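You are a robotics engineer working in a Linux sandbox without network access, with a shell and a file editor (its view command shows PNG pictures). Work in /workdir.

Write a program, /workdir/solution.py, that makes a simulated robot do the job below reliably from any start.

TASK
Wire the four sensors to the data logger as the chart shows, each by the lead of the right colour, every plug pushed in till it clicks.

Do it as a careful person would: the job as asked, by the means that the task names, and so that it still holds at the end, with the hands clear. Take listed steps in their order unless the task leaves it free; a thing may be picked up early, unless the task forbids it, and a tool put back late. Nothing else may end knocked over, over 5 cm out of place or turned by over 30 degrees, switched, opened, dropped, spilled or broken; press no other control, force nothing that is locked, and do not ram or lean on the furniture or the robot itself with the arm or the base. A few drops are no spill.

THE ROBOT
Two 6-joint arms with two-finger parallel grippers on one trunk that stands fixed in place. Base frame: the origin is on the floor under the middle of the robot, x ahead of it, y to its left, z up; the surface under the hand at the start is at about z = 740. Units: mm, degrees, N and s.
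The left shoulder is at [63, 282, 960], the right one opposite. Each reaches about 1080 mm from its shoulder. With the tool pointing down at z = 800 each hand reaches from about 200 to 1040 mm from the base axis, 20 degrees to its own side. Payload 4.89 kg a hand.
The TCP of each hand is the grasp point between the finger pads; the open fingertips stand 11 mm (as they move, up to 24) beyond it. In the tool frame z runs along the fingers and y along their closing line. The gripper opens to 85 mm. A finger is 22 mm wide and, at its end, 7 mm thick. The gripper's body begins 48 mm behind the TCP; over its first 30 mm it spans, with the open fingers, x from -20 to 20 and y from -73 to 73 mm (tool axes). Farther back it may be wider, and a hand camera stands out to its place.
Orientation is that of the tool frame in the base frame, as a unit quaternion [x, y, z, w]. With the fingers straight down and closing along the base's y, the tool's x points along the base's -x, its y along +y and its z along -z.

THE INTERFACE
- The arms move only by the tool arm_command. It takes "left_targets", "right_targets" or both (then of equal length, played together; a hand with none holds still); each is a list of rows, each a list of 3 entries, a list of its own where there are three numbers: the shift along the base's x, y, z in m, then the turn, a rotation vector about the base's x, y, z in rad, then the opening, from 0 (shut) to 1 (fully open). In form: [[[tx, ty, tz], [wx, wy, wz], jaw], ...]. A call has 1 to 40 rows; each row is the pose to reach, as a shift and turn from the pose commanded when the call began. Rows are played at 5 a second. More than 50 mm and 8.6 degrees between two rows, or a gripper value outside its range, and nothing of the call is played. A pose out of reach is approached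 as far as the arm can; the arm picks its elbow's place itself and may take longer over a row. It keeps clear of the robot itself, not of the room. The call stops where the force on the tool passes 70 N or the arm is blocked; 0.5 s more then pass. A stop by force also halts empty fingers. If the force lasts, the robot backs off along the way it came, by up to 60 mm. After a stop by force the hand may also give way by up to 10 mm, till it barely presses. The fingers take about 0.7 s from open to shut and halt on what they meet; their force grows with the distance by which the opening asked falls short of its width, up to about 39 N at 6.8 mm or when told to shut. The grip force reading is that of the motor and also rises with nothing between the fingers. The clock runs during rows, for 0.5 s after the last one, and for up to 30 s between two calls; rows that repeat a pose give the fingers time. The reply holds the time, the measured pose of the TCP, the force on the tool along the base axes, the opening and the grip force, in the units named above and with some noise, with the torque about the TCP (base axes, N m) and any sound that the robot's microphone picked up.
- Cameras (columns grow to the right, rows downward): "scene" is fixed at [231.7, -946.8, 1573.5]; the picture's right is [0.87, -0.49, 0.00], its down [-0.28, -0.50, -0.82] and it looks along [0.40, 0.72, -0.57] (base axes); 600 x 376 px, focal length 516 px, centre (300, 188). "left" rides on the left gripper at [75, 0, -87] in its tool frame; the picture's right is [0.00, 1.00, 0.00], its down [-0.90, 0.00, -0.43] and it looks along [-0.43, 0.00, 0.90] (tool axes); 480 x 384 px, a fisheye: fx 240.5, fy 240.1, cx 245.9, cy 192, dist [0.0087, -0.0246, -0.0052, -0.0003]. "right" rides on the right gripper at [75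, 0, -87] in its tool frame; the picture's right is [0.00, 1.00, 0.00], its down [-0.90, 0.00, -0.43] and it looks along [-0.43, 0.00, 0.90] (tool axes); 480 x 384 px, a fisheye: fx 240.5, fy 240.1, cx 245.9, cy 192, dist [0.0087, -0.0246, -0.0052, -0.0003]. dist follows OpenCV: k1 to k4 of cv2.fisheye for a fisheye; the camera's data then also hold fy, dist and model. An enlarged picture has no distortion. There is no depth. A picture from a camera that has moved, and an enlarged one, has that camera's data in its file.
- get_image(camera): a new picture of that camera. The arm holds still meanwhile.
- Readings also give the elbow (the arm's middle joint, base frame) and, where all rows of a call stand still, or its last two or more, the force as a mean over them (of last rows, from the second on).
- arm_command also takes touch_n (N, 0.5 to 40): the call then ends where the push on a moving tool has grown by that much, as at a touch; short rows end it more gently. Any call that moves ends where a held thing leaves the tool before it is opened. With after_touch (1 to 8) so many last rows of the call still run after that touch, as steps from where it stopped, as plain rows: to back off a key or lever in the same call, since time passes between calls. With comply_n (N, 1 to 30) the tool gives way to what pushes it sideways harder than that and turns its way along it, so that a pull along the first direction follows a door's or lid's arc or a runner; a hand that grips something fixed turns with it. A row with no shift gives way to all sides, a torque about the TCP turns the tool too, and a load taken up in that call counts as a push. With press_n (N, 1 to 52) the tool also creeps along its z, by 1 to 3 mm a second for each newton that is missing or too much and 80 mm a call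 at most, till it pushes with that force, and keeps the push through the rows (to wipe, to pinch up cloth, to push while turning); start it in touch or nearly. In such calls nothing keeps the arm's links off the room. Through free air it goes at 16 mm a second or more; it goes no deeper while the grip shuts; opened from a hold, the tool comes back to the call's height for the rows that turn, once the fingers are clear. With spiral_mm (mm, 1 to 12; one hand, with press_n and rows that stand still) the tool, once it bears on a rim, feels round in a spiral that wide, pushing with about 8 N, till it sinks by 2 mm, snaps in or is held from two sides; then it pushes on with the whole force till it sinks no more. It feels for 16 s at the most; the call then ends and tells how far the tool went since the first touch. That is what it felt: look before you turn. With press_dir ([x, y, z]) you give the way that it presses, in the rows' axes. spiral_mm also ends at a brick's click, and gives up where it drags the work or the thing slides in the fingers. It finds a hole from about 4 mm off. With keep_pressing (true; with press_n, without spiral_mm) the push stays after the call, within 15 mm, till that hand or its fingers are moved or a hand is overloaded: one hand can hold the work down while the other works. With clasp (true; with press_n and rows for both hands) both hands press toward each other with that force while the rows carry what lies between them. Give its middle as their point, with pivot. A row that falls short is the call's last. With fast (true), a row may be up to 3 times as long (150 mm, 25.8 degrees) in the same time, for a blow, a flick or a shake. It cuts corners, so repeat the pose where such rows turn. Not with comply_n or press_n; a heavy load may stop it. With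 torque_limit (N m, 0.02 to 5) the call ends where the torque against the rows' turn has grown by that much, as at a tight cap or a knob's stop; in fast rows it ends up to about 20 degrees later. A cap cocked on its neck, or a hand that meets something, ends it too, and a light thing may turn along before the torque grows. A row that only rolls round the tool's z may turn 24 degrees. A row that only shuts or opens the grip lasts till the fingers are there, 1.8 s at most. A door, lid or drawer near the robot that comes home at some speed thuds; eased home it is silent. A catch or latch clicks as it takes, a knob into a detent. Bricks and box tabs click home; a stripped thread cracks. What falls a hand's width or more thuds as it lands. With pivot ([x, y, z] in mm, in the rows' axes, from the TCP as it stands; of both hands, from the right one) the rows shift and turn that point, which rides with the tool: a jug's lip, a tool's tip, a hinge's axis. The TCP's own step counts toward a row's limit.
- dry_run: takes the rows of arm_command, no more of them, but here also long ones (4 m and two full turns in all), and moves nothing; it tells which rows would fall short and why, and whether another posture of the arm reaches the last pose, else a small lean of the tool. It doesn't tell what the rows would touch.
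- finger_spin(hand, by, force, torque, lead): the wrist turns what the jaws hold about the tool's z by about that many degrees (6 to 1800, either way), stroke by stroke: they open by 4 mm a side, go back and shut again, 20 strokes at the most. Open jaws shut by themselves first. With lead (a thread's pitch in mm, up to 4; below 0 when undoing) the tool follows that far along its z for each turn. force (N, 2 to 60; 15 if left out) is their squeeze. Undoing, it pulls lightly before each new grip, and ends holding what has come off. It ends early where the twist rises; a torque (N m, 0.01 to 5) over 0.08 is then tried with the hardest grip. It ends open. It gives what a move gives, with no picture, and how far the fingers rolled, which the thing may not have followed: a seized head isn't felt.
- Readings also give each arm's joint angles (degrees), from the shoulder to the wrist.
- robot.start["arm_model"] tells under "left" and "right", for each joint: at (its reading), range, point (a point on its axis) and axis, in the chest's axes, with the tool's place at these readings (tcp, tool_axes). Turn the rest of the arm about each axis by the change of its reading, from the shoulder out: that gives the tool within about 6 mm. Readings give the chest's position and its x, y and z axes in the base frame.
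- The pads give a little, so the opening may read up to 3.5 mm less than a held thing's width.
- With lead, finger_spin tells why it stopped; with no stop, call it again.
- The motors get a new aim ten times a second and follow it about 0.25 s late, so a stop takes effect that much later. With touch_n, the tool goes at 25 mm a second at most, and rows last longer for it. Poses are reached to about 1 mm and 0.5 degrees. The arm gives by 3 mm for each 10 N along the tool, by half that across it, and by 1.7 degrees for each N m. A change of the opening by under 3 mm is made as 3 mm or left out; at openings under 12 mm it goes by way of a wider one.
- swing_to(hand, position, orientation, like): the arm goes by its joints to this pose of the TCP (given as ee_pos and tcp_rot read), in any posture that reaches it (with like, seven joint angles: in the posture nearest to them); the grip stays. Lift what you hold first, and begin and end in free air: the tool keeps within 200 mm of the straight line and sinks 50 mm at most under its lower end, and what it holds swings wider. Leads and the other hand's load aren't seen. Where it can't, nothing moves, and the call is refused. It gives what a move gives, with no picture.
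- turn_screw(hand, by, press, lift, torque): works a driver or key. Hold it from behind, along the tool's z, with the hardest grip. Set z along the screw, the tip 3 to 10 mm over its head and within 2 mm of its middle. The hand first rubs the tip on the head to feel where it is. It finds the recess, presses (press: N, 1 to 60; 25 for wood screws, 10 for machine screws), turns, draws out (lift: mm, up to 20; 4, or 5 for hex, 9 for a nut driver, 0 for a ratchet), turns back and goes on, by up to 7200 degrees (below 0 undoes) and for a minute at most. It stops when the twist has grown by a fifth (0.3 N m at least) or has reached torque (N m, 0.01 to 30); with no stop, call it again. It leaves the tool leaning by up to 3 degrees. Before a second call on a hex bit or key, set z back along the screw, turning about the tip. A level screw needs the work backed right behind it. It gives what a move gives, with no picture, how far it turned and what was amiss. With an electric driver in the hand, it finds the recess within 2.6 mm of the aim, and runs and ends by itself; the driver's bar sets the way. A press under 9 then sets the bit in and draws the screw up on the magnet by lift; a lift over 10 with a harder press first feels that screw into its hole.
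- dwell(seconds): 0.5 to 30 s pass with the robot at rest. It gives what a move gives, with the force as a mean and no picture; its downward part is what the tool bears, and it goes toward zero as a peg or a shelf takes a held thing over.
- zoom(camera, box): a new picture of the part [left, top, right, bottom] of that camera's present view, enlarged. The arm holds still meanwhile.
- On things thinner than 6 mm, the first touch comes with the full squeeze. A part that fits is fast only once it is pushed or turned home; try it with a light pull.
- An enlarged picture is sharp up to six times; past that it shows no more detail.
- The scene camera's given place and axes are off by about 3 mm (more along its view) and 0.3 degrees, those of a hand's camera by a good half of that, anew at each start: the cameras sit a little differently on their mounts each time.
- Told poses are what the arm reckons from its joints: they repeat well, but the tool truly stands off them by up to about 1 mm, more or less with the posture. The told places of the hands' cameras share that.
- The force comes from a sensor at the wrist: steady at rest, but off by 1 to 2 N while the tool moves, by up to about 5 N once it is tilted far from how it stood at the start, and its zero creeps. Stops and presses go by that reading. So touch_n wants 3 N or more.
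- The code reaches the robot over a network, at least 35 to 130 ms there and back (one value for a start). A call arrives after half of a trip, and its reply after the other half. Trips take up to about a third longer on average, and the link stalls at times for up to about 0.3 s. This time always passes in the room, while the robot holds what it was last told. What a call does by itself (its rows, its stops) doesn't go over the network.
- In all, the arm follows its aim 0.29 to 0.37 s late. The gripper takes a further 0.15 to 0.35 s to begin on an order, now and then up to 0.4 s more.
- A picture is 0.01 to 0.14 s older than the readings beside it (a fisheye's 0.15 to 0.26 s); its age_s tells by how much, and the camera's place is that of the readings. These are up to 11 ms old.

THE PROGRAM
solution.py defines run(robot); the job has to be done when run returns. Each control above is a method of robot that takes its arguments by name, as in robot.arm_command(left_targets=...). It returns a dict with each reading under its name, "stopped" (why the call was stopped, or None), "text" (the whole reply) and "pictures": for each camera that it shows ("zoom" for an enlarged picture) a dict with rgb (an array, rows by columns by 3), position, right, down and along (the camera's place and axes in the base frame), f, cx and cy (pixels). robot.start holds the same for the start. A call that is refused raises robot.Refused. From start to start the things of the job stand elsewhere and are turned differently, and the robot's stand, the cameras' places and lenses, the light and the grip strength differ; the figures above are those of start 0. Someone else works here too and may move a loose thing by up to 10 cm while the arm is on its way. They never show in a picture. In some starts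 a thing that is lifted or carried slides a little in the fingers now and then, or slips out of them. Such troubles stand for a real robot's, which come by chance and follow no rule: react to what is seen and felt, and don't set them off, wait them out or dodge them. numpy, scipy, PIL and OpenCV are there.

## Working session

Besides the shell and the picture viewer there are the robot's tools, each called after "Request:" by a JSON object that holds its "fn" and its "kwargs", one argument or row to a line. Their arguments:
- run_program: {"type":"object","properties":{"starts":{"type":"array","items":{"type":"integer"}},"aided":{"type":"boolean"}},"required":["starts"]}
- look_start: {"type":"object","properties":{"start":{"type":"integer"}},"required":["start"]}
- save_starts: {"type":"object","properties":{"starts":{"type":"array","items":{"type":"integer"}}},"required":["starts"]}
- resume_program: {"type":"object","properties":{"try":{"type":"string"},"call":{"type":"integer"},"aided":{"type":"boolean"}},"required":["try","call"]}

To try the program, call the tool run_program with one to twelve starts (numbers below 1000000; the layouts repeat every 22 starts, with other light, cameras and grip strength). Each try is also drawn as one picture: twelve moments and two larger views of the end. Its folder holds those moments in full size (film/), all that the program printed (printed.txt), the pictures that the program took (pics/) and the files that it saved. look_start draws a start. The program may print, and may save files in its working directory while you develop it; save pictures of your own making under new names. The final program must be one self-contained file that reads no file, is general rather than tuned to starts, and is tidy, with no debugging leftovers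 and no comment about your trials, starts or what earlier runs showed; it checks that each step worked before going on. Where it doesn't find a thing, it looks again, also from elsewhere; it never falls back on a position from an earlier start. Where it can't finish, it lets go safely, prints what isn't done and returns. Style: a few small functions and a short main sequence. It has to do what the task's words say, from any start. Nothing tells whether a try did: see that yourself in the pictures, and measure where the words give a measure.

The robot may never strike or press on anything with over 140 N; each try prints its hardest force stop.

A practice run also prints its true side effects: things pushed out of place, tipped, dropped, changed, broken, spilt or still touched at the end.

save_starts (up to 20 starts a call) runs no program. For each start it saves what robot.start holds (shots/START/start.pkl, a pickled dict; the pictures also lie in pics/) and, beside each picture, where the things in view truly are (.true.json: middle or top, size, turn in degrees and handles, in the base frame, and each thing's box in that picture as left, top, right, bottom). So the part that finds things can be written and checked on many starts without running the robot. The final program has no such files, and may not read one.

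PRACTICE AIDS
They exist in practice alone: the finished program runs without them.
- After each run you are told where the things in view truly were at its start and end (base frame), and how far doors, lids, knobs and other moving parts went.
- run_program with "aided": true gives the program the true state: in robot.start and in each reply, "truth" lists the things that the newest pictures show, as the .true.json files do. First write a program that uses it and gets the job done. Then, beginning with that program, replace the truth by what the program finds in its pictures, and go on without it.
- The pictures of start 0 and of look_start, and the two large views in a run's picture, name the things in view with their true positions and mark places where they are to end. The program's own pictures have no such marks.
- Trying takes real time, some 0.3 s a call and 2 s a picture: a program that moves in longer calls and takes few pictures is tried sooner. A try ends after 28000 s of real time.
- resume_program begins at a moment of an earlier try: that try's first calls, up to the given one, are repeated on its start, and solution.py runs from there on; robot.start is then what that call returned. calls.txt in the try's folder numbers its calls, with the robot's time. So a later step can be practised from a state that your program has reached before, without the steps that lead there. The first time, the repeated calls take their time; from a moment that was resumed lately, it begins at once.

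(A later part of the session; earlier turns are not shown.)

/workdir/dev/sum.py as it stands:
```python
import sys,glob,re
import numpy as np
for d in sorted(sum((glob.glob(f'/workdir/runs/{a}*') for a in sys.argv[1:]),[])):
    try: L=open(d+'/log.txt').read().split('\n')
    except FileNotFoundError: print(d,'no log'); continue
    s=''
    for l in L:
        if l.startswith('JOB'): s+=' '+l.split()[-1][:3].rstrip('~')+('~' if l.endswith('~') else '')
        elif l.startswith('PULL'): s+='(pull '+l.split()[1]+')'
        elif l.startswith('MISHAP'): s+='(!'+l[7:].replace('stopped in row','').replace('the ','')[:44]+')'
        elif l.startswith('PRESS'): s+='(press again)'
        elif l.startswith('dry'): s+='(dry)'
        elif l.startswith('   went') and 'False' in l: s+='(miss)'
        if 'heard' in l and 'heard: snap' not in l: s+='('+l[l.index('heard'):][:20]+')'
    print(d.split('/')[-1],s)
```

Request:
{"fn": "run_program", "kwargs": {
  "starts": [110,120,311,313,314,315,316,320,323,326,325,327]
}}

```text
start 110: the program ran to its end; ended at 484 s after 277 calls; force stops 0; side effects: none; picture: runs/024_start110/film.png
truly, at the start (base frame, mm): green lead middle [574.0, 156.0, 742.0]; green plug middle [684.0, 269.0, 747.0], turned -67.0 degrees; green plug middle [717.0, 149.0, 747.0], turned -63.0 degrees; red lead middle [617.0, 45.0, 745.0]; red plug middle [761.0, 75.0, 747.0], turned -101.0 degrees; red plug middle [743.0, -31.0, 747.0], turned -98.0 degrees; yellow lead middle [664.0, -41.0, 743.0]; yellow plug middle [817.0, -23.0, 747.0], turned -111.0 degrees; yellow plug middle [767.0, -154.0, 747.0], turned -110.0 degrees; blue lead middle [623.0, -273.0, 743.0]; blue plug middle [768.0, -223.0, 747.0],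 turned -98.0 degrees; blue plug middle [748.0, -362.0, 747.0], turned -98.0 degrees
truly, at the end (base frame, mm): green lead middle [747.0, 160.0, 758.0]; green plug middle [869.0, 300.0, 780.0], turned -90.0 degrees; green plug middle [869.0, 20.0, 780.0], turned -90.0 degrees; red lead middle [762.0, 138.0, 758.0]; red plug middle [869.0, 60.0, 780.0], turned -91.0 degrees; red plug middle [869.0, 180.0, 780.0], turned -90.0 degrees; yellow lead middle [735.0, -114.0, 757.0]; yellow plug middle [869.0, -60.0, 780.0], turned -90.0 degrees; yellow plug middle [869.0, -180.0, 780.0], turned -90.0 degrees; blue lead middle [747.0, -161.0, 761.0]; blue plug middle [869.0, -20.0, 780.0], turned -90.0 degrees; blue plug middle [869.0, -300.0, 780.0], turned -90.0 degrees
All eight plugs are in.

start 120: the program ran to its end; ended at 543 s after 314 calls; force stops 0; side effects: none; picture: runs/024_start120/film.png
truly, at the start (base frame, mm): green lead middle [637.0, 300.0, 744.0]; green plug middle [753.0, 403.0, 747.0], turned -76.0 degrees; green plug middle [785.0, 269.0, 747.0], turned -77.0 degrees; red lead middle [636.0, 177.0, 745.0]; red plug middle [798.0, 165.0, 747.0], turned -118.0 degrees; red plug middle [706.0, 43.0, 747.0], turned -122.0 degrees; yellow lead middle [656.0, 31.0, 743.0]; yellow plug middle [794.0, 98.0, 747.0], turned -95.0 degrees; yellow plug middle [790.0, -46.0, 747.0], turned -94.0 degrees; blue lead middle [588.0, -225.0, 742.0]; blue plug middle [715.0, -140.0, 747.0], turned -84.0 degrees; blue plug middle [731.0, -279.0, 747.0], turned -84.0 degrees
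truly, at the end (base frame, mm): green lead middle [747.0, 210.0, 761.0]; green plug middle [869.0, 350.0, 780.0], turned -90.0 degrees; green plug middle [869.0, 70.0, 780.0], turned -90.0 degrees; red lead middle [735.0, 173.0, 757.0]; red plug middle [869.0, 230.0, 780.0], turned -90.0 degrees; red plug middle [869.0, 110.0, 780.0], turned -90.0 degrees; yellow lead middle [734.0, -68.0, 757.0]; yellow plug middle [869.0, -10.0, 780.0], turned -90.0 degrees; yellow plug middle [869.0, -130.0, 780.0], turned -90.0 degrees; blue lead middle [747.0, -111.0, 761.0]; blue plug middle [869.0, 30.0, 780.0], turned -90.0 degrees; blue plug middle [869.0, -250.0, 780.0], turned -90.0 degrees
All eight plugs are in.

start 311: the program ran to its end; ended at 397 s after 245 calls; force stops 0; side effects: none; picture: runs/024_start311/film.png
truly, at the start (base frame, mm): green lead middle [580.0, 276.0, 743.0]; green plug middle [686.0, 388.0, 747.0], turned -70.0 degrees; green plug middle [733.0, 256.0, 747.0], turned -70.0 degrees; red lead middle [619.0, 99.0, 743.0]; red plug middle [730.0, 203.0, 747.0], turned -74.0 degrees; red plug middle [772.0, 69.0, 747.0], turned -75.0 degrees; yellow lead middle [628.0, 81.0, 744.0]; yellow plug middle [783.0, 136.0, 747.0], turned -92.0 degrees; yellow plug middle [744.0, -4.0, 747.0], turned -95.0 degrees; blue lead middle [637.0, -192.0, 743.0]; blue plug middle [790.0, -177.0, 747.0], turned -112.0 degrees; blue plug middle [738.0, -307.0, 747.0], turned -111.0 degrees
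truly, at the end (base frame, mm): green lead middle [697.0, 211.0, 762.0]; green plug middle [819.0, 350.0, 780.0], turned -90.0 degrees; green plug middle [819.0, 70.0, 780.0], turned -90.0 degrees; red lead middle [684.0, 164.0, 757.0]; red plug middle [819.0, 230.0, 780.0], turned -90.0 degrees; red plug middle [819.0, 110.0, 780.0], turned -90.0 degrees; yellow lead middle [685.0, -66.0, 757.0]; yellow plug middle [819.0, -10.0, 780.0], turned -90.0 degrees; yellow plug middle [819.0, -130.0, 780.0], turned -90.0 degrees; blue lead middle [697.0, -111.0, 761.0]; blue plug middle [819.0, 30.0, 779.0], turned -90.0 degrees; blue plug middle [819.0, -250.0, 780.0], turned -90.0 degrees
All eight plugs are in.

start 313: the program ran to its end; ended at 433 s after 262 calls; force stops 0; side effects: none; picture: runs/024_start313/film.png
truly, at the start (base frame, mm): green lead middle [656.0, 303.0, 743.0]; green plug middle [810.0, 304.0, 747.0], turned -117.0 degrees; green plug middle [747.0, 179.0, 747.0], turned -117.0 degrees; red lead middle [675.0, 90.0, 743.0]; red plug middle [822.0, 132.0, 747.0], turned -101.0 degrees; red plug middle [796.0, -5.0, 747.0], turned -101.0 degrees; yellow lead middle [693.0, -144.0, 744.0]; yellow plug middle [821.0, -60.0, 747.0], turned -84.0 degrees; yellow plug middle [836.0, -199.0, 747.0], turned -84.0 degrees; blue lead middle [668.0, -199.0, 743.0]; blue plug middle [808.0, -136.0, 747.0], turned -93.0 degrees; blue plug middle [801.0, -276.0, 747.0], turned -93.0 degrees
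truly, at the end (base frame, mm): green lead middle [747.0, 111.0, 762.0]; green plug middle [869.0, 250.0, 780.0], turned -90.0 degrees; green plug middle [869.0, -30.0, 780.0], turned -90.0 degrees; red lead middle [734.0, 65.0, 757.0]; red plug middle [869.0, 130.0, 780.0], turned -90.0 degrees; red plug middle [869.0, 10.0, 780.0], turned -90.0 degrees; yellow lead middle [734.0, -165.0, 758.0]; yellow plug middle [869.0, -110.0, 780.0], turned -90.0 degrees; yellow plug middle [869.0, -230.0, 780.0], turned -90.0 degrees; blue lead middle [747.0, -210.0, 759.0]; blue plug middle [869.0, -70.0, 780.0], turned -90.0 degrees; blue plug middle [869.0, -350.0, 780.0], turned -90.0 degrees
All eight plugs are in.

start 314: the program ran to its end; ended at 405 s after 245 calls; force stops 0; side effects: none; picture: runs/024_start314/film.png
truly, at the start (base frame, mm): green lead middle [573.0, 259.0, 743.0]; green plug middle [697.0, 349.0, 747.0], turned -81.0 degrees; green plug middle [719.0, 211.0, 747.0], turned -81.0 degrees; red lead middle [571.0, 28.0, 744.0]; red plug middle [661.0, 149.0, 747.0], turned -64.0 degrees; red plug middle [729.0, 22.0, 747.0], turned -72.0 degrees; yellow lead middle [569.0, 12.0, 743.0]; yellow plug middle [697.0, 99.0, 747.0], turned -82.0 degrees; yellow plug middle [712.0, -41.0, 747.0], turned -83.0 degrees; blue lead middle [547.0, -366.0, 743.0]; blue plug middle [631.0, -238.0, 747.0], turned -61.0 degrees; blue plug middle [700.0, -359.0, 747.0], turned -60.0 degrees
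truly, at the end (base frame, mm): green lead middle [648.0, 161.0, 759.0]; green plug middle [769.0, 300.0, 780.0], turned -90.0 degrees; green plug middle [769.0, 20.0, 780.0], turned -90.0 degrees; red lead middle [661.0, 60.0, 760.0]; red plug middle [769.0, 180.0, 780.0], turned -90.0 degrees; red plug middle [769.0, 60.0, 780.0], turned -90.0 degrees; yellow lead middle [637.0, -104.0, 757.0]; yellow plug middle [769.0, -60.0, 780.0], turned -90.0 degrees; yellow plug middle [769.0, -180.0, 780.0], turned -90.0 degrees; blue lead middle [647.0, -160.0, 761.0]; blue plug middle [769.0, -20.0, 780.0], turned -90.0 degrees; blue plug middle [769.0, -300.0, 780.0], turned -90.0 degrees
All eight plugs are in.

start 315: the program ran to its end; ended at 477 s after 285 calls; force stops 0; side effects: none; picture: runs/024_start315/film.png
truly, at the start (base frame, mm): green lead middle [644.0, 376.0, 743.0]; green plug middle [796.0, 401.0, 747.0], turned -108.0 degrees; green plug middle [753.0, 268.0, 747.0], turned -108.0 degrees; red lead middle [588.0, 56.0, 743.0]; red plug middle [710.0, 149.0, 747.0], turned -80.0 degrees; red plug middle [735.0, 12.0, 747.0], turned -80.0 degrees; yellow lead middle [589.0, -151.0, 743.0]; yellow plug middle [689.0, -36.0, 747.0], turned -74.0 degrees; yellow plug middle [742.0, -167.0, 747.0], turned -69.0 degrees; blue lead middle [521.0, -164.0, 741.0]; blue plug middle [656.0, -94.0, 747.0], turned -90.0 degrees; blue plug middle [657.0, -224.0, 747.0], turned -81.0 degrees
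truly, at the end (base frame, mm): green lead middle [697.0, 158.0, 761.0]; green plug middle [819.0, 300.0, 780.0], turned -90.0 degrees; green plug middle [819.0, 20.0, 780.0], turned -90.0 degrees; red lead middle [686.0, 133.0, 757.0]; red plug middle [819.0, 180.0, 780.0], turned -90.0 degrees; red plug middle [819.0, 60.0, 780.0], turned -90.0 degrees; yellow lead middle [684.0, -124.0, 756.0]; yellow plug middle [818.0, -60.0, 779.0], turned -90.0 degrees; yellow plug middle [819.0, -180.0, 780.0], turned -90.0 degrees; blue lead middle [697.0, -161.0, 761.0]; blue plug middle [819.0, -20.0, 780.0], turned -90.0 degrees; blue plug middle [819.0, -300.0, 780.0], turned -90.0 degrees
All eight plugs are in.

start 316: the program ran to its end; ended at 447 s after 264 calls; force stops 0; side effects: none; picture: runs/024_start316/film.png
truly, at the start (base frame, mm): green lead middle [647.0, 264.0, 743.0]; green plug middle [774.0, 351.0, 747.0], turned -83.0 degrees; green plug middle [791.0, 212.0, 747.0], turned -83.0 degrees; red lead middle [635.0, 87.0, 743.0]; red plug middle [765.0, 169.0, 747.0], turned -85.0 degrees; red plug middle [778.0, 29.0, 747.0], turned -85.0 degrees; yellow lead middle [670.0, -114.0, 743.0]; yellow plug middle [784.0, -24.0, 747.0], turned -84.0 degrees; yellow plug middle [825.0, -161.0, 747.0], turned -80.0 degrees; blue lead middle [643.0, -148.0, 744.0]; blue plug middle [789.0, -96.0, 747.0], turned -94.0 degrees; blue plug middle [769.0, -234.0, 747.0], turned -98.0 degrees
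truly, at the end (base frame, mm): green lead middle [747.0, 161.0, 762.0]; green plug middle [869.0, 300.0, 780.0], turned -90.0 degrees; green plug middle [869.0, 20.0, 780.0], turned -90.0 degrees; red lead middle [734.0, 114.0, 757.0]; red plug middle [869.0, 180.0, 780.0], turned -90.0 degrees; red plug middle [869.0, 60.0, 780.0], turned -90.0 degrees; yellow lead middle [735.0, -124.0, 757.0]; yellow plug middle [869.0, -60.0, 780.0], turned -90.0 degrees; yellow plug middle [869.0, -180.0, 780.0], turned -90.0 degrees; blue lead middle [747.0, -161.0, 761.0]; blue plug middle [869.0, -20.0, 780.0], turned -90.0 degrees; blue plug middle [869.0, -300.0, 780.0], turned -90.0 degrees
All eight plugs are in.

start 320: the program ran to its end; ended at 362 s after 228 calls; force stops 0; side effects: none; picture: runs/024_start320/film.png
truly, at the start (base frame, mm): green lead middle [677.0, 159.0, 743.0]; green plug middle [803.0, 246.0, 747.0], turned -83.0 degrees; green plug middle [821.0, 107.0, 747.0], turned -83.0 degrees; red lead middle [708.0, 88.0, 744.0]; red plug middle [847.0, 162.0, 747.0], turned -87.0 degrees; red plug middle [843.0, 23.0, 747.0], turned -89.0 degrees; yellow lead middle [660.0, -179.0, 743.0]; yellow plug middle [743.0, -51.0, 747.0], turned -60.0 degrees; yellow plug middle [813.0, -172.0, 747.0], turned -60.0 degrees; blue lead middle [653.0, -347.0, 743.0]; blue plug middle [764.0, -241.0, 747.0], turned -73.0 degrees; blue plug middle [804.0, -375.0, 747.0], turned -73.0 degrees
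truly, at the end (base frame, mm): green lead middle [747.0, 160.0, 759.0]; green plug middle [869.0, 300.0, 780.0], turned -90.0 degrees; green plug middle [869.0, 20.0, 780.0], turned -90.0 degrees; red lead middle [734.0, 118.0, 758.0]; red plug middle [869.0, 180.0, 780.0], turned -90.0 degrees; red plug middle [869.0, 60.0, 780.0], turned -90.0 degrees; yellow lead middle [734.0, -116.0, 757.0]; yellow plug middle [869.0, -60.0, 780.0], turned -90.0 degrees; yellow plug middle [869.0, -180.0, 780.0], turned -90.0 degrees; blue lead middle [747.0, -161.0, 762.0]; blue plug middle [869.0, -20.0, 780.0], turned -90.0 degrees; blue plug middle [869.0, -300.0, 780.0], turned -90.0 degrees
All eight plugs are in.

start 323: the program ran to its end; ended at 349 s after 227 calls; force stops 0; side effects: none; picture: runs/024_start323/film.png
truly, at the start (base frame, mm): green lead middle [502.0, 352.0, 743.0]; green plug middle [655.0, 346.0, 747.0], turned -119.0 degrees; green plug middle [587.0, 224.0, 747.0], turned -119.0 degrees; red lead middle [559.0, 50.0, 743.0]; red plug middle [674.0, 151.0, 747.0], turned -76.0 degrees; red plug middle [708.0, 16.0, 747.0], turned -76.0 degrees; yellow lead middle [605.0, -112.0, 744.0]; yellow plug middle [742.0, -42.0, 747.0], turned -90.0 degrees; yellow plug middle [741.0, -182.0, 747.0], turned -90.0 degrees; blue lead middle [492.0, -128.0, 743.0]; blue plug middle [645.0, -113.0, 747.0], turned -112.0 degrees; blue plug middle [593.0, -243.0, 747.0], turned -112.0 degrees
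truly, at the end (base frame, mm): green lead middle [647.0, 161.0, 762.0]; green plug middle [769.0, 300.0, 780.0], turned -90.0 degrees; green plug middle [769.0, 20.0, 780.0], turned -90.0 degrees; red lead middle [634.0, 114.0, 757.0]; red plug middle [769.0, 180.0, 780.0], turned -90.0 degrees; red plug middle [769.0, 60.0, 780.0], turned -90.0 degrees; yellow lead middle [634.0, -121.0, 758.0]; yellow plug middle [769.0, -60.0, 780.0], turned -90.0 degrees; yellow plug middle [769.0, -180.0, 780.0], turned -90.0 degrees; blue lead middle [647.0, -158.0, 759.0]; blue plug middle [769.0, -20.0, 780.0], turned -90.0 degrees; blue plug middle [769.0, -300.0, 780.0], turned -90.0 degrees
All eight plugs are in.

start 326: the program ran to its end; ended at 449 s after 264 calls; force stops 0; side effects: none; picture: runs/024_start326/film.png
truly, at the start (base frame, mm): green lead middle [649.0, 129.0, 743.0]; green plug middle [749.0, 245.0, 747.0], turned -68.0 degrees; green plug middle [801.0, 115.0, 747.0], turned -68.0 degrees; red lead middle [577.0, 74.0, 744.0]; red plug middle [704.0, 160.0, 747.0], turned -82.0 degrees; red plug middle [721.0, 22.0, 747.0], turned -83.0 degrees; yellow lead middle [637.0, -110.0, 743.0]; yellow plug middle [771.0, -43.0, 747.0], turned -88.0 degrees; yellow plug middle [776.0, -183.0, 747.0], turned -88.0 degrees; blue lead middle [505.0, -259.0, 739.0]; blue plug middle [644.0, -195.0, 747.0], turned -93.0 degrees; blue plug middle [638.0, -335.0, 747.0], turned -93.0 degrees
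truly, at the end (base frame, mm): green lead middle [698.0, 161.0, 759.0]; green plug middle [819.0, 300.0, 780.0], turned -90.0 degrees; green plug middle [819.0, 20.0, 780.0], turned -90.0 degrees; red lead middle [684.0, 114.0, 757.0]; red plug middle [819.0, 180.0, 779.0], turned -90.0 degrees; red plug middle [819.0, 60.0, 780.0], turned -90.0 degrees; yellow lead middle [685.0, -107.0, 757.0]; yellow plug middle [819.0, -60.0, 780.0], turned -90.0 degrees; yellow plug middle [819.0, -180.0, 780.0], turned -90.0 degrees; blue lead middle [697.0, -161.0, 761.0]; blue plug middle [819.0, -20.0, 780.0], turned -90.0 degrees; blue plug middle [819.0, -300.0, 780.0], turned -90.0 degrees
All eight plugs are in.

start 325: the program ran to its end; ended at 461 s after 263 calls; force stops 0; side effects: none; picture: runs/024_start325/film.png
truly, at the start (base frame, mm): green lead middle [581.0, 192.0, 742.0]; green plug middle [697.0, 292.0, 747.0], turned -76.0 degrees; green plug middle [730.0, 156.0, 747.0], turned -76.0 degrees; red lead middle [634.0, -116.0, 743.0]; red plug middle [723.0, -4.0, 747.0], turned -73.0 degrees; red plug middle [799.0, -130.0, 747.0], turned -69.0 degrees; yellow lead middle [618.0, -140.0, 744.0]; yellow plug middle [755.0, -76.0, 747.0], turned -88.0 degrees; yellow plug middle [754.0, -202.0, 747.0], turned -90.0 degrees; blue lead middle [653.0, -312.0, 743.0]; blue plug middle [801.0, -274.0, 747.0], turned -103.0 degrees; blue plug middle [771.0, -410.0, 747.0], turned -103.0 degrees
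truly, at the end (base frame, mm): green lead middle [748.0, 110.0, 762.0]; green plug middle [869.0, 250.0, 780.0], turned -90.0 degrees; green plug middle [869.0, -30.0, 780.0], turned -90.0 degrees; red lead middle [734.0, 71.0, 757.0]; red plug middle [869.0, 130.0, 780.0], turned -90.0 degrees; red plug middle [869.0, 10.0, 780.0], turned -90.0 degrees; yellow lead middle [735.0, -174.0, 757.0]; yellow plug middle [869.0, -110.0, 780.0], turned -90.0 degrees; yellow plug middle [869.0, -230.0, 780.0], turned -90.0 degrees; blue lead middle [747.0, -211.0, 761.0]; blue plug middle [869.0, -70.0, 780.0], turned -90.0 degrees; blue plug middle [869.0, -350.0, 780.0], turned -90.0 degrees
All eight plugs are in.

start 327: the program ran to its end; ended at 405 s after 246 calls; force stops 0; side effects: none; picture: runs/024_start327/film.png
truly, at the start (base frame, mm): green lead middle [534.0, 171.0, 742.0]; green plug middle [660.0, 258.0, 747.0], turned -82.0 degrees; green plug middle [678.0, 119.0, 747.0], turned -82.0 degrees; red lead middle [642.0, -100.0, 743.0]; red plug middle [777.0, -32.0, 747.0], turned -89.0 degrees; red plug middle [780.0, -172.0, 747.0], turned -88.0 degrees; yellow lead middle [611.0, -218.0, 745.0]; yellow plug middle [737.0, -133.0, 747.0], turned -87.0 degrees; yellow plug middle [756.0, -273.0, 747.0], turned -82.0 degrees; blue lead middle [555.0, -341.0, 743.0]; blue plug middle [640.0, -213.0, 747.0], turned -59.0 degrees; blue plug middle [708.0, -335.0, 747.0], turned -60.0 degrees
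truly, at the end (base frame, mm): green lead middle [697.0, 62.0, 761.0]; green plug middle [819.0, 200.0, 780.0], turned -90.0 degrees; green plug middle [819.0, -80.0, 780.0], turned -90.0 degrees; red lead middle [684.0, 23.0, 757.0]; red plug middle [819.0, 80.0, 780.0], turned -90.0 degrees; red plug middle [819.0, -40.0, 780.0], turned -90.0 degrees; yellow lead middle [684.0, -215.0, 758.0]; yellow plug middle [819.0, -160.0, 780.0], turned -90.0 degrees; yellow plug middle [819.0, -280.0, 780.0], turned -90.0 degrees; blue lead middle [697.0, -260.0, 759.0]; blue plug middle [819.0, -120.0, 780.0], turned -90.0 degrees; blue plug middle [819.0, -400.0, 780.0], turned -90.0 degrees
All eight plugs are in.
```

```bash
cd /workdir; cp solution.py dev/sol_024.py; python3 dev/sum.py 024; grep -h 'seated 4' runs/024_start315/log.txt; grep -n 'seated.*again' runs/024*/log.txt | awk -F'[][]' '{split($2,a,","); if (a[1]>0.3||a[1]<-0.3) print}' | cut -c1-150; grep -c 'PRESS AGAIN' runs/024*/log.txt | grep -v ':0'; cat runs/024_start315/printed.txt
```

```text
024_start110  BEA GPS 1~(pull lift) 4 LAM 3 LEA 1 2(pull cord) 2(pull cord) 2
024_start120  BEA GPS LAM 1~(pull lift) 4 1 LEA 2(pull cord) 2(pull lift) 2 3(pull cord) 3(pull lift) 3
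024_start311  BEA GPS LAM 4 1 3 2~(pull lift) LEA 2
024_start313  1 LEA GPS LAM BEA 4~(pull lift) 2 4 3(pull cord) 3
024_start314  GPS BEA 1 LAM 2~(pull lift) LEA 4 3 2
024_start315  1 LEA 2 GPS(pull lift) GPS BEA(pull lift) LAM BEA 3~(pull lift) 4(miss) 3
024_start316  1 GPS BEA 2~(pull lift) LEA 3~(pull lift) LAM 4 3 2
024_start320  LEA GPS BEA 1 2 4 LAM 3
024_start323  LAM 4 1 LEA GPS 3 BEA 2
024_start325  BEA GPS LAM LEA 4~(pull lift) 1 4 3 2(pull lift) 2
024_start326  4 1 LEA 2(pull lift) GPS BEA 2 3~(pull lift) LAM 3
024_start327  LAM LEA BEA GPS 4~(pull lift) 1 2 4 3
   seated 4 [0.58, -0.35, 0.0] 0.0 0.84 True 
   seated 4 [0.17, -0.03, 0.0] 0.0 0.84 True again
All eight plugs are in.
```

View /workdir/runs/024_start315/film.png

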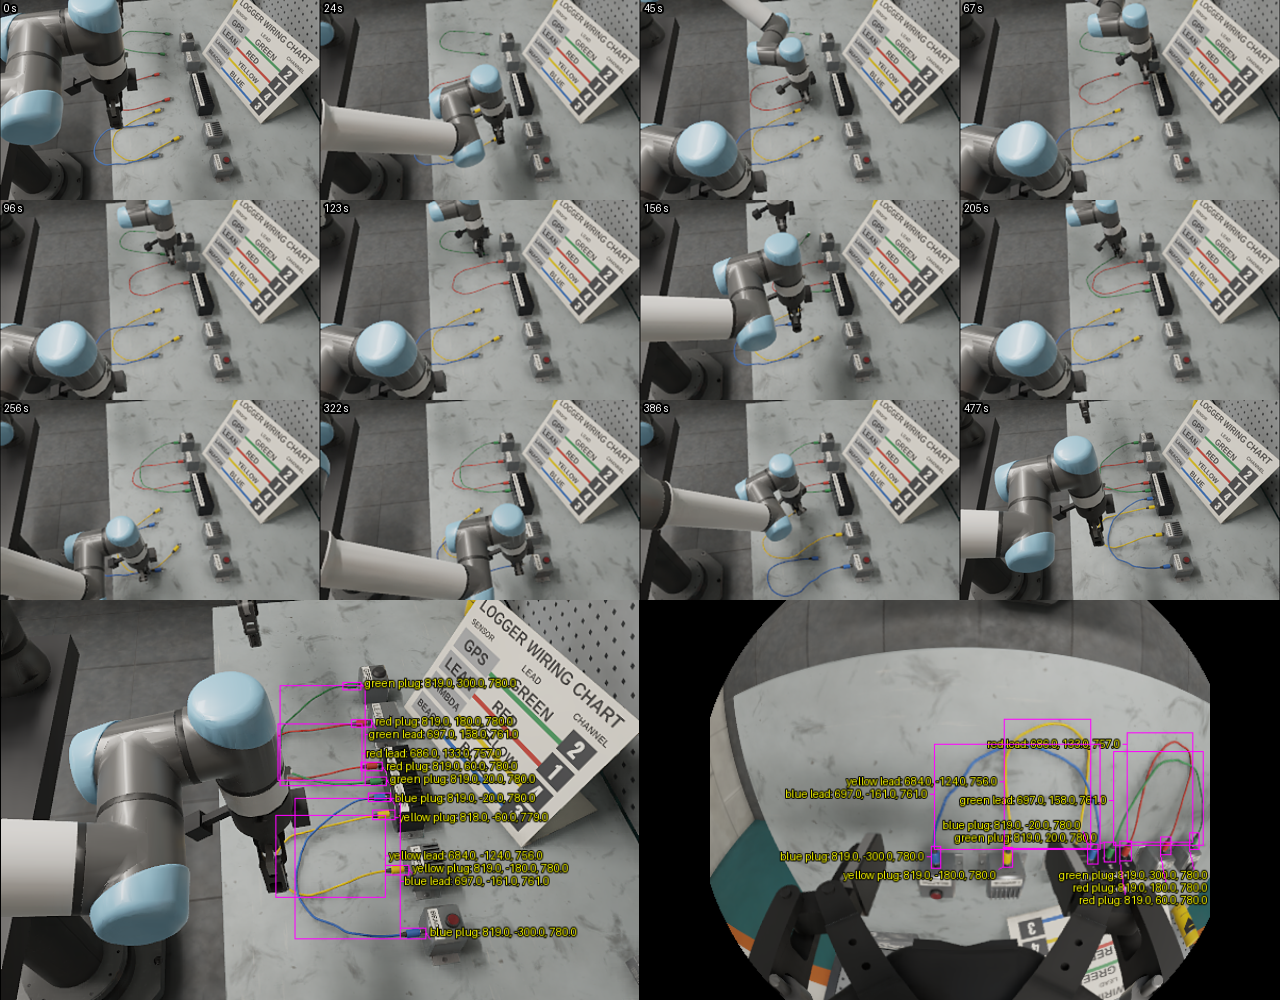

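```bash
cd /workdir && awk '/^JOB.* 4$/{p=1} p{print} /seated 4/{if(p)exit}' runs/024_start315/log.txt | cut -c1-260; grep -h '^   went' runs/024*/log.txt | tr -d '[]' | awk '{print $2,$3,$4,$5}' | sort -n | awk '{printf "%s | ", $0}' | cut -c1-2500
```

```text
JOB yellow [687.8 -37.2 747. ] 4
  l 377.4 [528.9 430.8 999.5] F [ 0.4 -0.3 -0.5] open 84.8  
  r 379.4 [680.6 -41.2 821.8] F [ 0.4 -0.3 -0.3] open 24.4  
   close [688.8 -36.  747. ] 29 0.83 0
  r 380.7 [681.9 -39.5 821.7] F [ 0.2 -0.6  0.5] open 24.4  
  r 385.6 [681.7 -39.4 765.7] F [0.2 0.6 0.3] open 24.4 {'touch_n': 5} stopped in row 22 (right hand): the force on the tool changed by as much as was asked; the commanded pose now 
   touch 0.5
  r 386.7 [681.8 -39.4 766.4] F [0.  0.3 0.3] open 24.4  
  r 388.2 [681.8 -39.4 766.5] F [0.2 0.1 0.4] open 14.0  
   in hand [687.7 -35.  746.6] [-1.1  1.  -0.4] [29.3 -1.9] 0.77 0.0
  r 391.5 [682.1 -39.8 821.9] F [ 0.2  0.1 -0.5] open 14.0 {'touch_n': 6} 
  r 396.3 [778.  -61.  821.9] F [-0.5 -1.3  0.5] open 14.0 {'touch_n': 6} 
  r 397.6 [778.3 -60.4 799.3] F [-0.6  0.2  0.9] open 14.0  
   in hand [786.8 -59.8 777.3] [ 1.6 -0.3 -2.5] [0.4 3. ] 0.83 0.0
   ring 7 [ 0.8 -0.6  0. ] 0.46
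  r 398.9 [793.1 -60.6 798.9] F [-0.8 -0.2  0.1] open 14.0  
  r 401.9 [809.1 -60.3 798.4] F [ 5.2  1.3 -2.3] open 14.0 {'touch_n': 20} stopped in row 12 (right hand): the force on the tool changed by as much as was asked; the commanded pose now 
   went 16.5 False [ 0.2 -1.1]
  r 403.1 [808.8 -60.4 798.1] F [10.1  3.3 -4.3] open 14.0  
  r 404.8 [811.  -60.3 798.9] F [-1.2  0.4  0.5] open 14.0 {'press_n': 10, 'spiral_mm': 5, 'press_dir': [1, 0, 0]} stopped in row 2 (right hand): it sank and bears again, or is held from two sides; the commanded pose is now t the right tool went since the firs
   went 18.4 True [ 0.2 -0.6]
  r 406.3 [811.3 -60.2 799.2] F [-16.2  -2.8   2.5] open 14.0  
  r 407.4 [811.1 -60.3 798.9] F [-3.7  0.1  0.5] open 14.0  
   release [ 1.3  0.  -0.6]
  r 408.9 [812.1 -60.5 798.6] F [-0.7  0.1  0.1] open 23.5  
  r 410.0 [810.3 -60.6 841.3] F [ 0.  -0.1  0.1] open 23.5  
   seated 4 [0.58, -0.35, 0.0] 0.0 0.84 True 
15.5 True 0.2 0.4 | 15.6 True -0.2 0.2 | 15.6 True 0.4 0.4 | 15.9 True 0.5 -0. | 16.0 True 0.2 0. | 16.0 True 0.2 0.3 | 16.2 True -0.1 0.4 | 16.2 True -0.3 0.1 | 16.2 True 0.3 0.1 | 16.4 True -0.1 -0.1 | 16.4 True 0.1 0.2 | 16.4 True 0.3 -0.1 | 16.5 False 0.2 -1.1 | 16.5 True 0. 0.6 | 16.5 True 0.6 -0.1 | 16.6 True 0.1 -0.2 | 16.6 True 0.2 0.4 | 16.7 True 0. 0.1 | 16.7 True 0.4 0.3 | 16.7 True 0.5 0.2 | 16.8 True -0.1 0.3 | 16.8 True -0.3 0.5 | 16.9 True 0.2 0.3 | 16.9 True 0.6 0.6 | 17.1 True 0.2 0.1 | 17.2 True -0.1 0.3 | 17.2 True -0.2 0.4 | 17.3 True 0.1 0.1 | 17.3 True 0.2 -0.3 | 17.3 True 0.3 0.3 | 17.4 True -0.1 0.4 | 17.4 True 0. 0.3 | 17.5 True -0.2 -0.1 | 17.5 True -0.2 -0.2 | 17.5 True 0. 0.4 | 17.5 True 0.1 0.2 | 17.6 True -0.1 0.4 | 17.6 True -0.5 0.3 | 17.6 True 0.1 -0.2 | 17.7 True 0.2 0.3 | 17.7 True 0.3 0.3 | 17.7 True 0.4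 0.2 | 17.8 True -0.1 -0. | 17.8 True -0.5 -0.2 | 17.8 True 0.1 0.1 | 17.9 True -0. 0.3 | 17.9 True -0.2 0.1 | 17.9 True -0.2 0.4 | 17.9 True 0.3 -0.1 | 17.9 True 0.4 0.2 | 18.0 True -0.4 0.4 | 18.0 True 0.2 0.6 | 18.1 True -0.4 -0.4 | 18.1 True 0.3 0.1 | 18.1 True 0.3 0.2 | 18.1 True 0.4 -0.4 | 18.2 True 0. 0.3 | 18.3 True 0.2 0.1 | 18.4 True -0.1 0.4 | 18.4 True 0.1 0.2 | 18.4 True 0.2 -0.6 | 18.5 True -0. -0. | 18.5 True -0. -0.3 | 18.5 True 0.1 0.1 | 18.5 True 0.3 0.2 | 18.6 True -0.1 0.4 | 18.6 True -0.6 0.1 | 18.7 True -0.2 0.1 | 18.7 True -0.3 0.1 | 18.7 True 0. 0.2 | 18.7 True 0.2 -0.3 | 18.8 True -0. -0. | 18.8 True 0.3 0.2 | 19.0 True -0.4 -0.2 | 19.0 True 0. -0. | 19.0 True 0. 0.2 | 19.0 True 0.1 -0.3 | 19.0 True 0.2 0.2 | 19.0 True 0.3 0.2 | 19.0 True 0.5 0. | 19.1 True 0.2 0.3 | 19.2 True 0.1 -0. | 19.2 True 0.2 0.3 | 19.3 True -0. 0.4 | 19.3 True -0. 0.5 | 19.3 True -0.1 1.1 | 19.4 True 0.1 -0.2 | 19.4 True 0.4 0.4 | 19.5 True -0.1 0.3 | 19.5 True -0.3 0.1 | 19.6 True -0.1 0.3 | 19.9 True -0.3 0.3 | 20.0 True -0.1 0.4 | 20.1 True 0. 0.6 | 20.5 True -0.8 -0.2 | 20.5 True 0. 0.1 | 20.7 True -0.1 -0. | 
```

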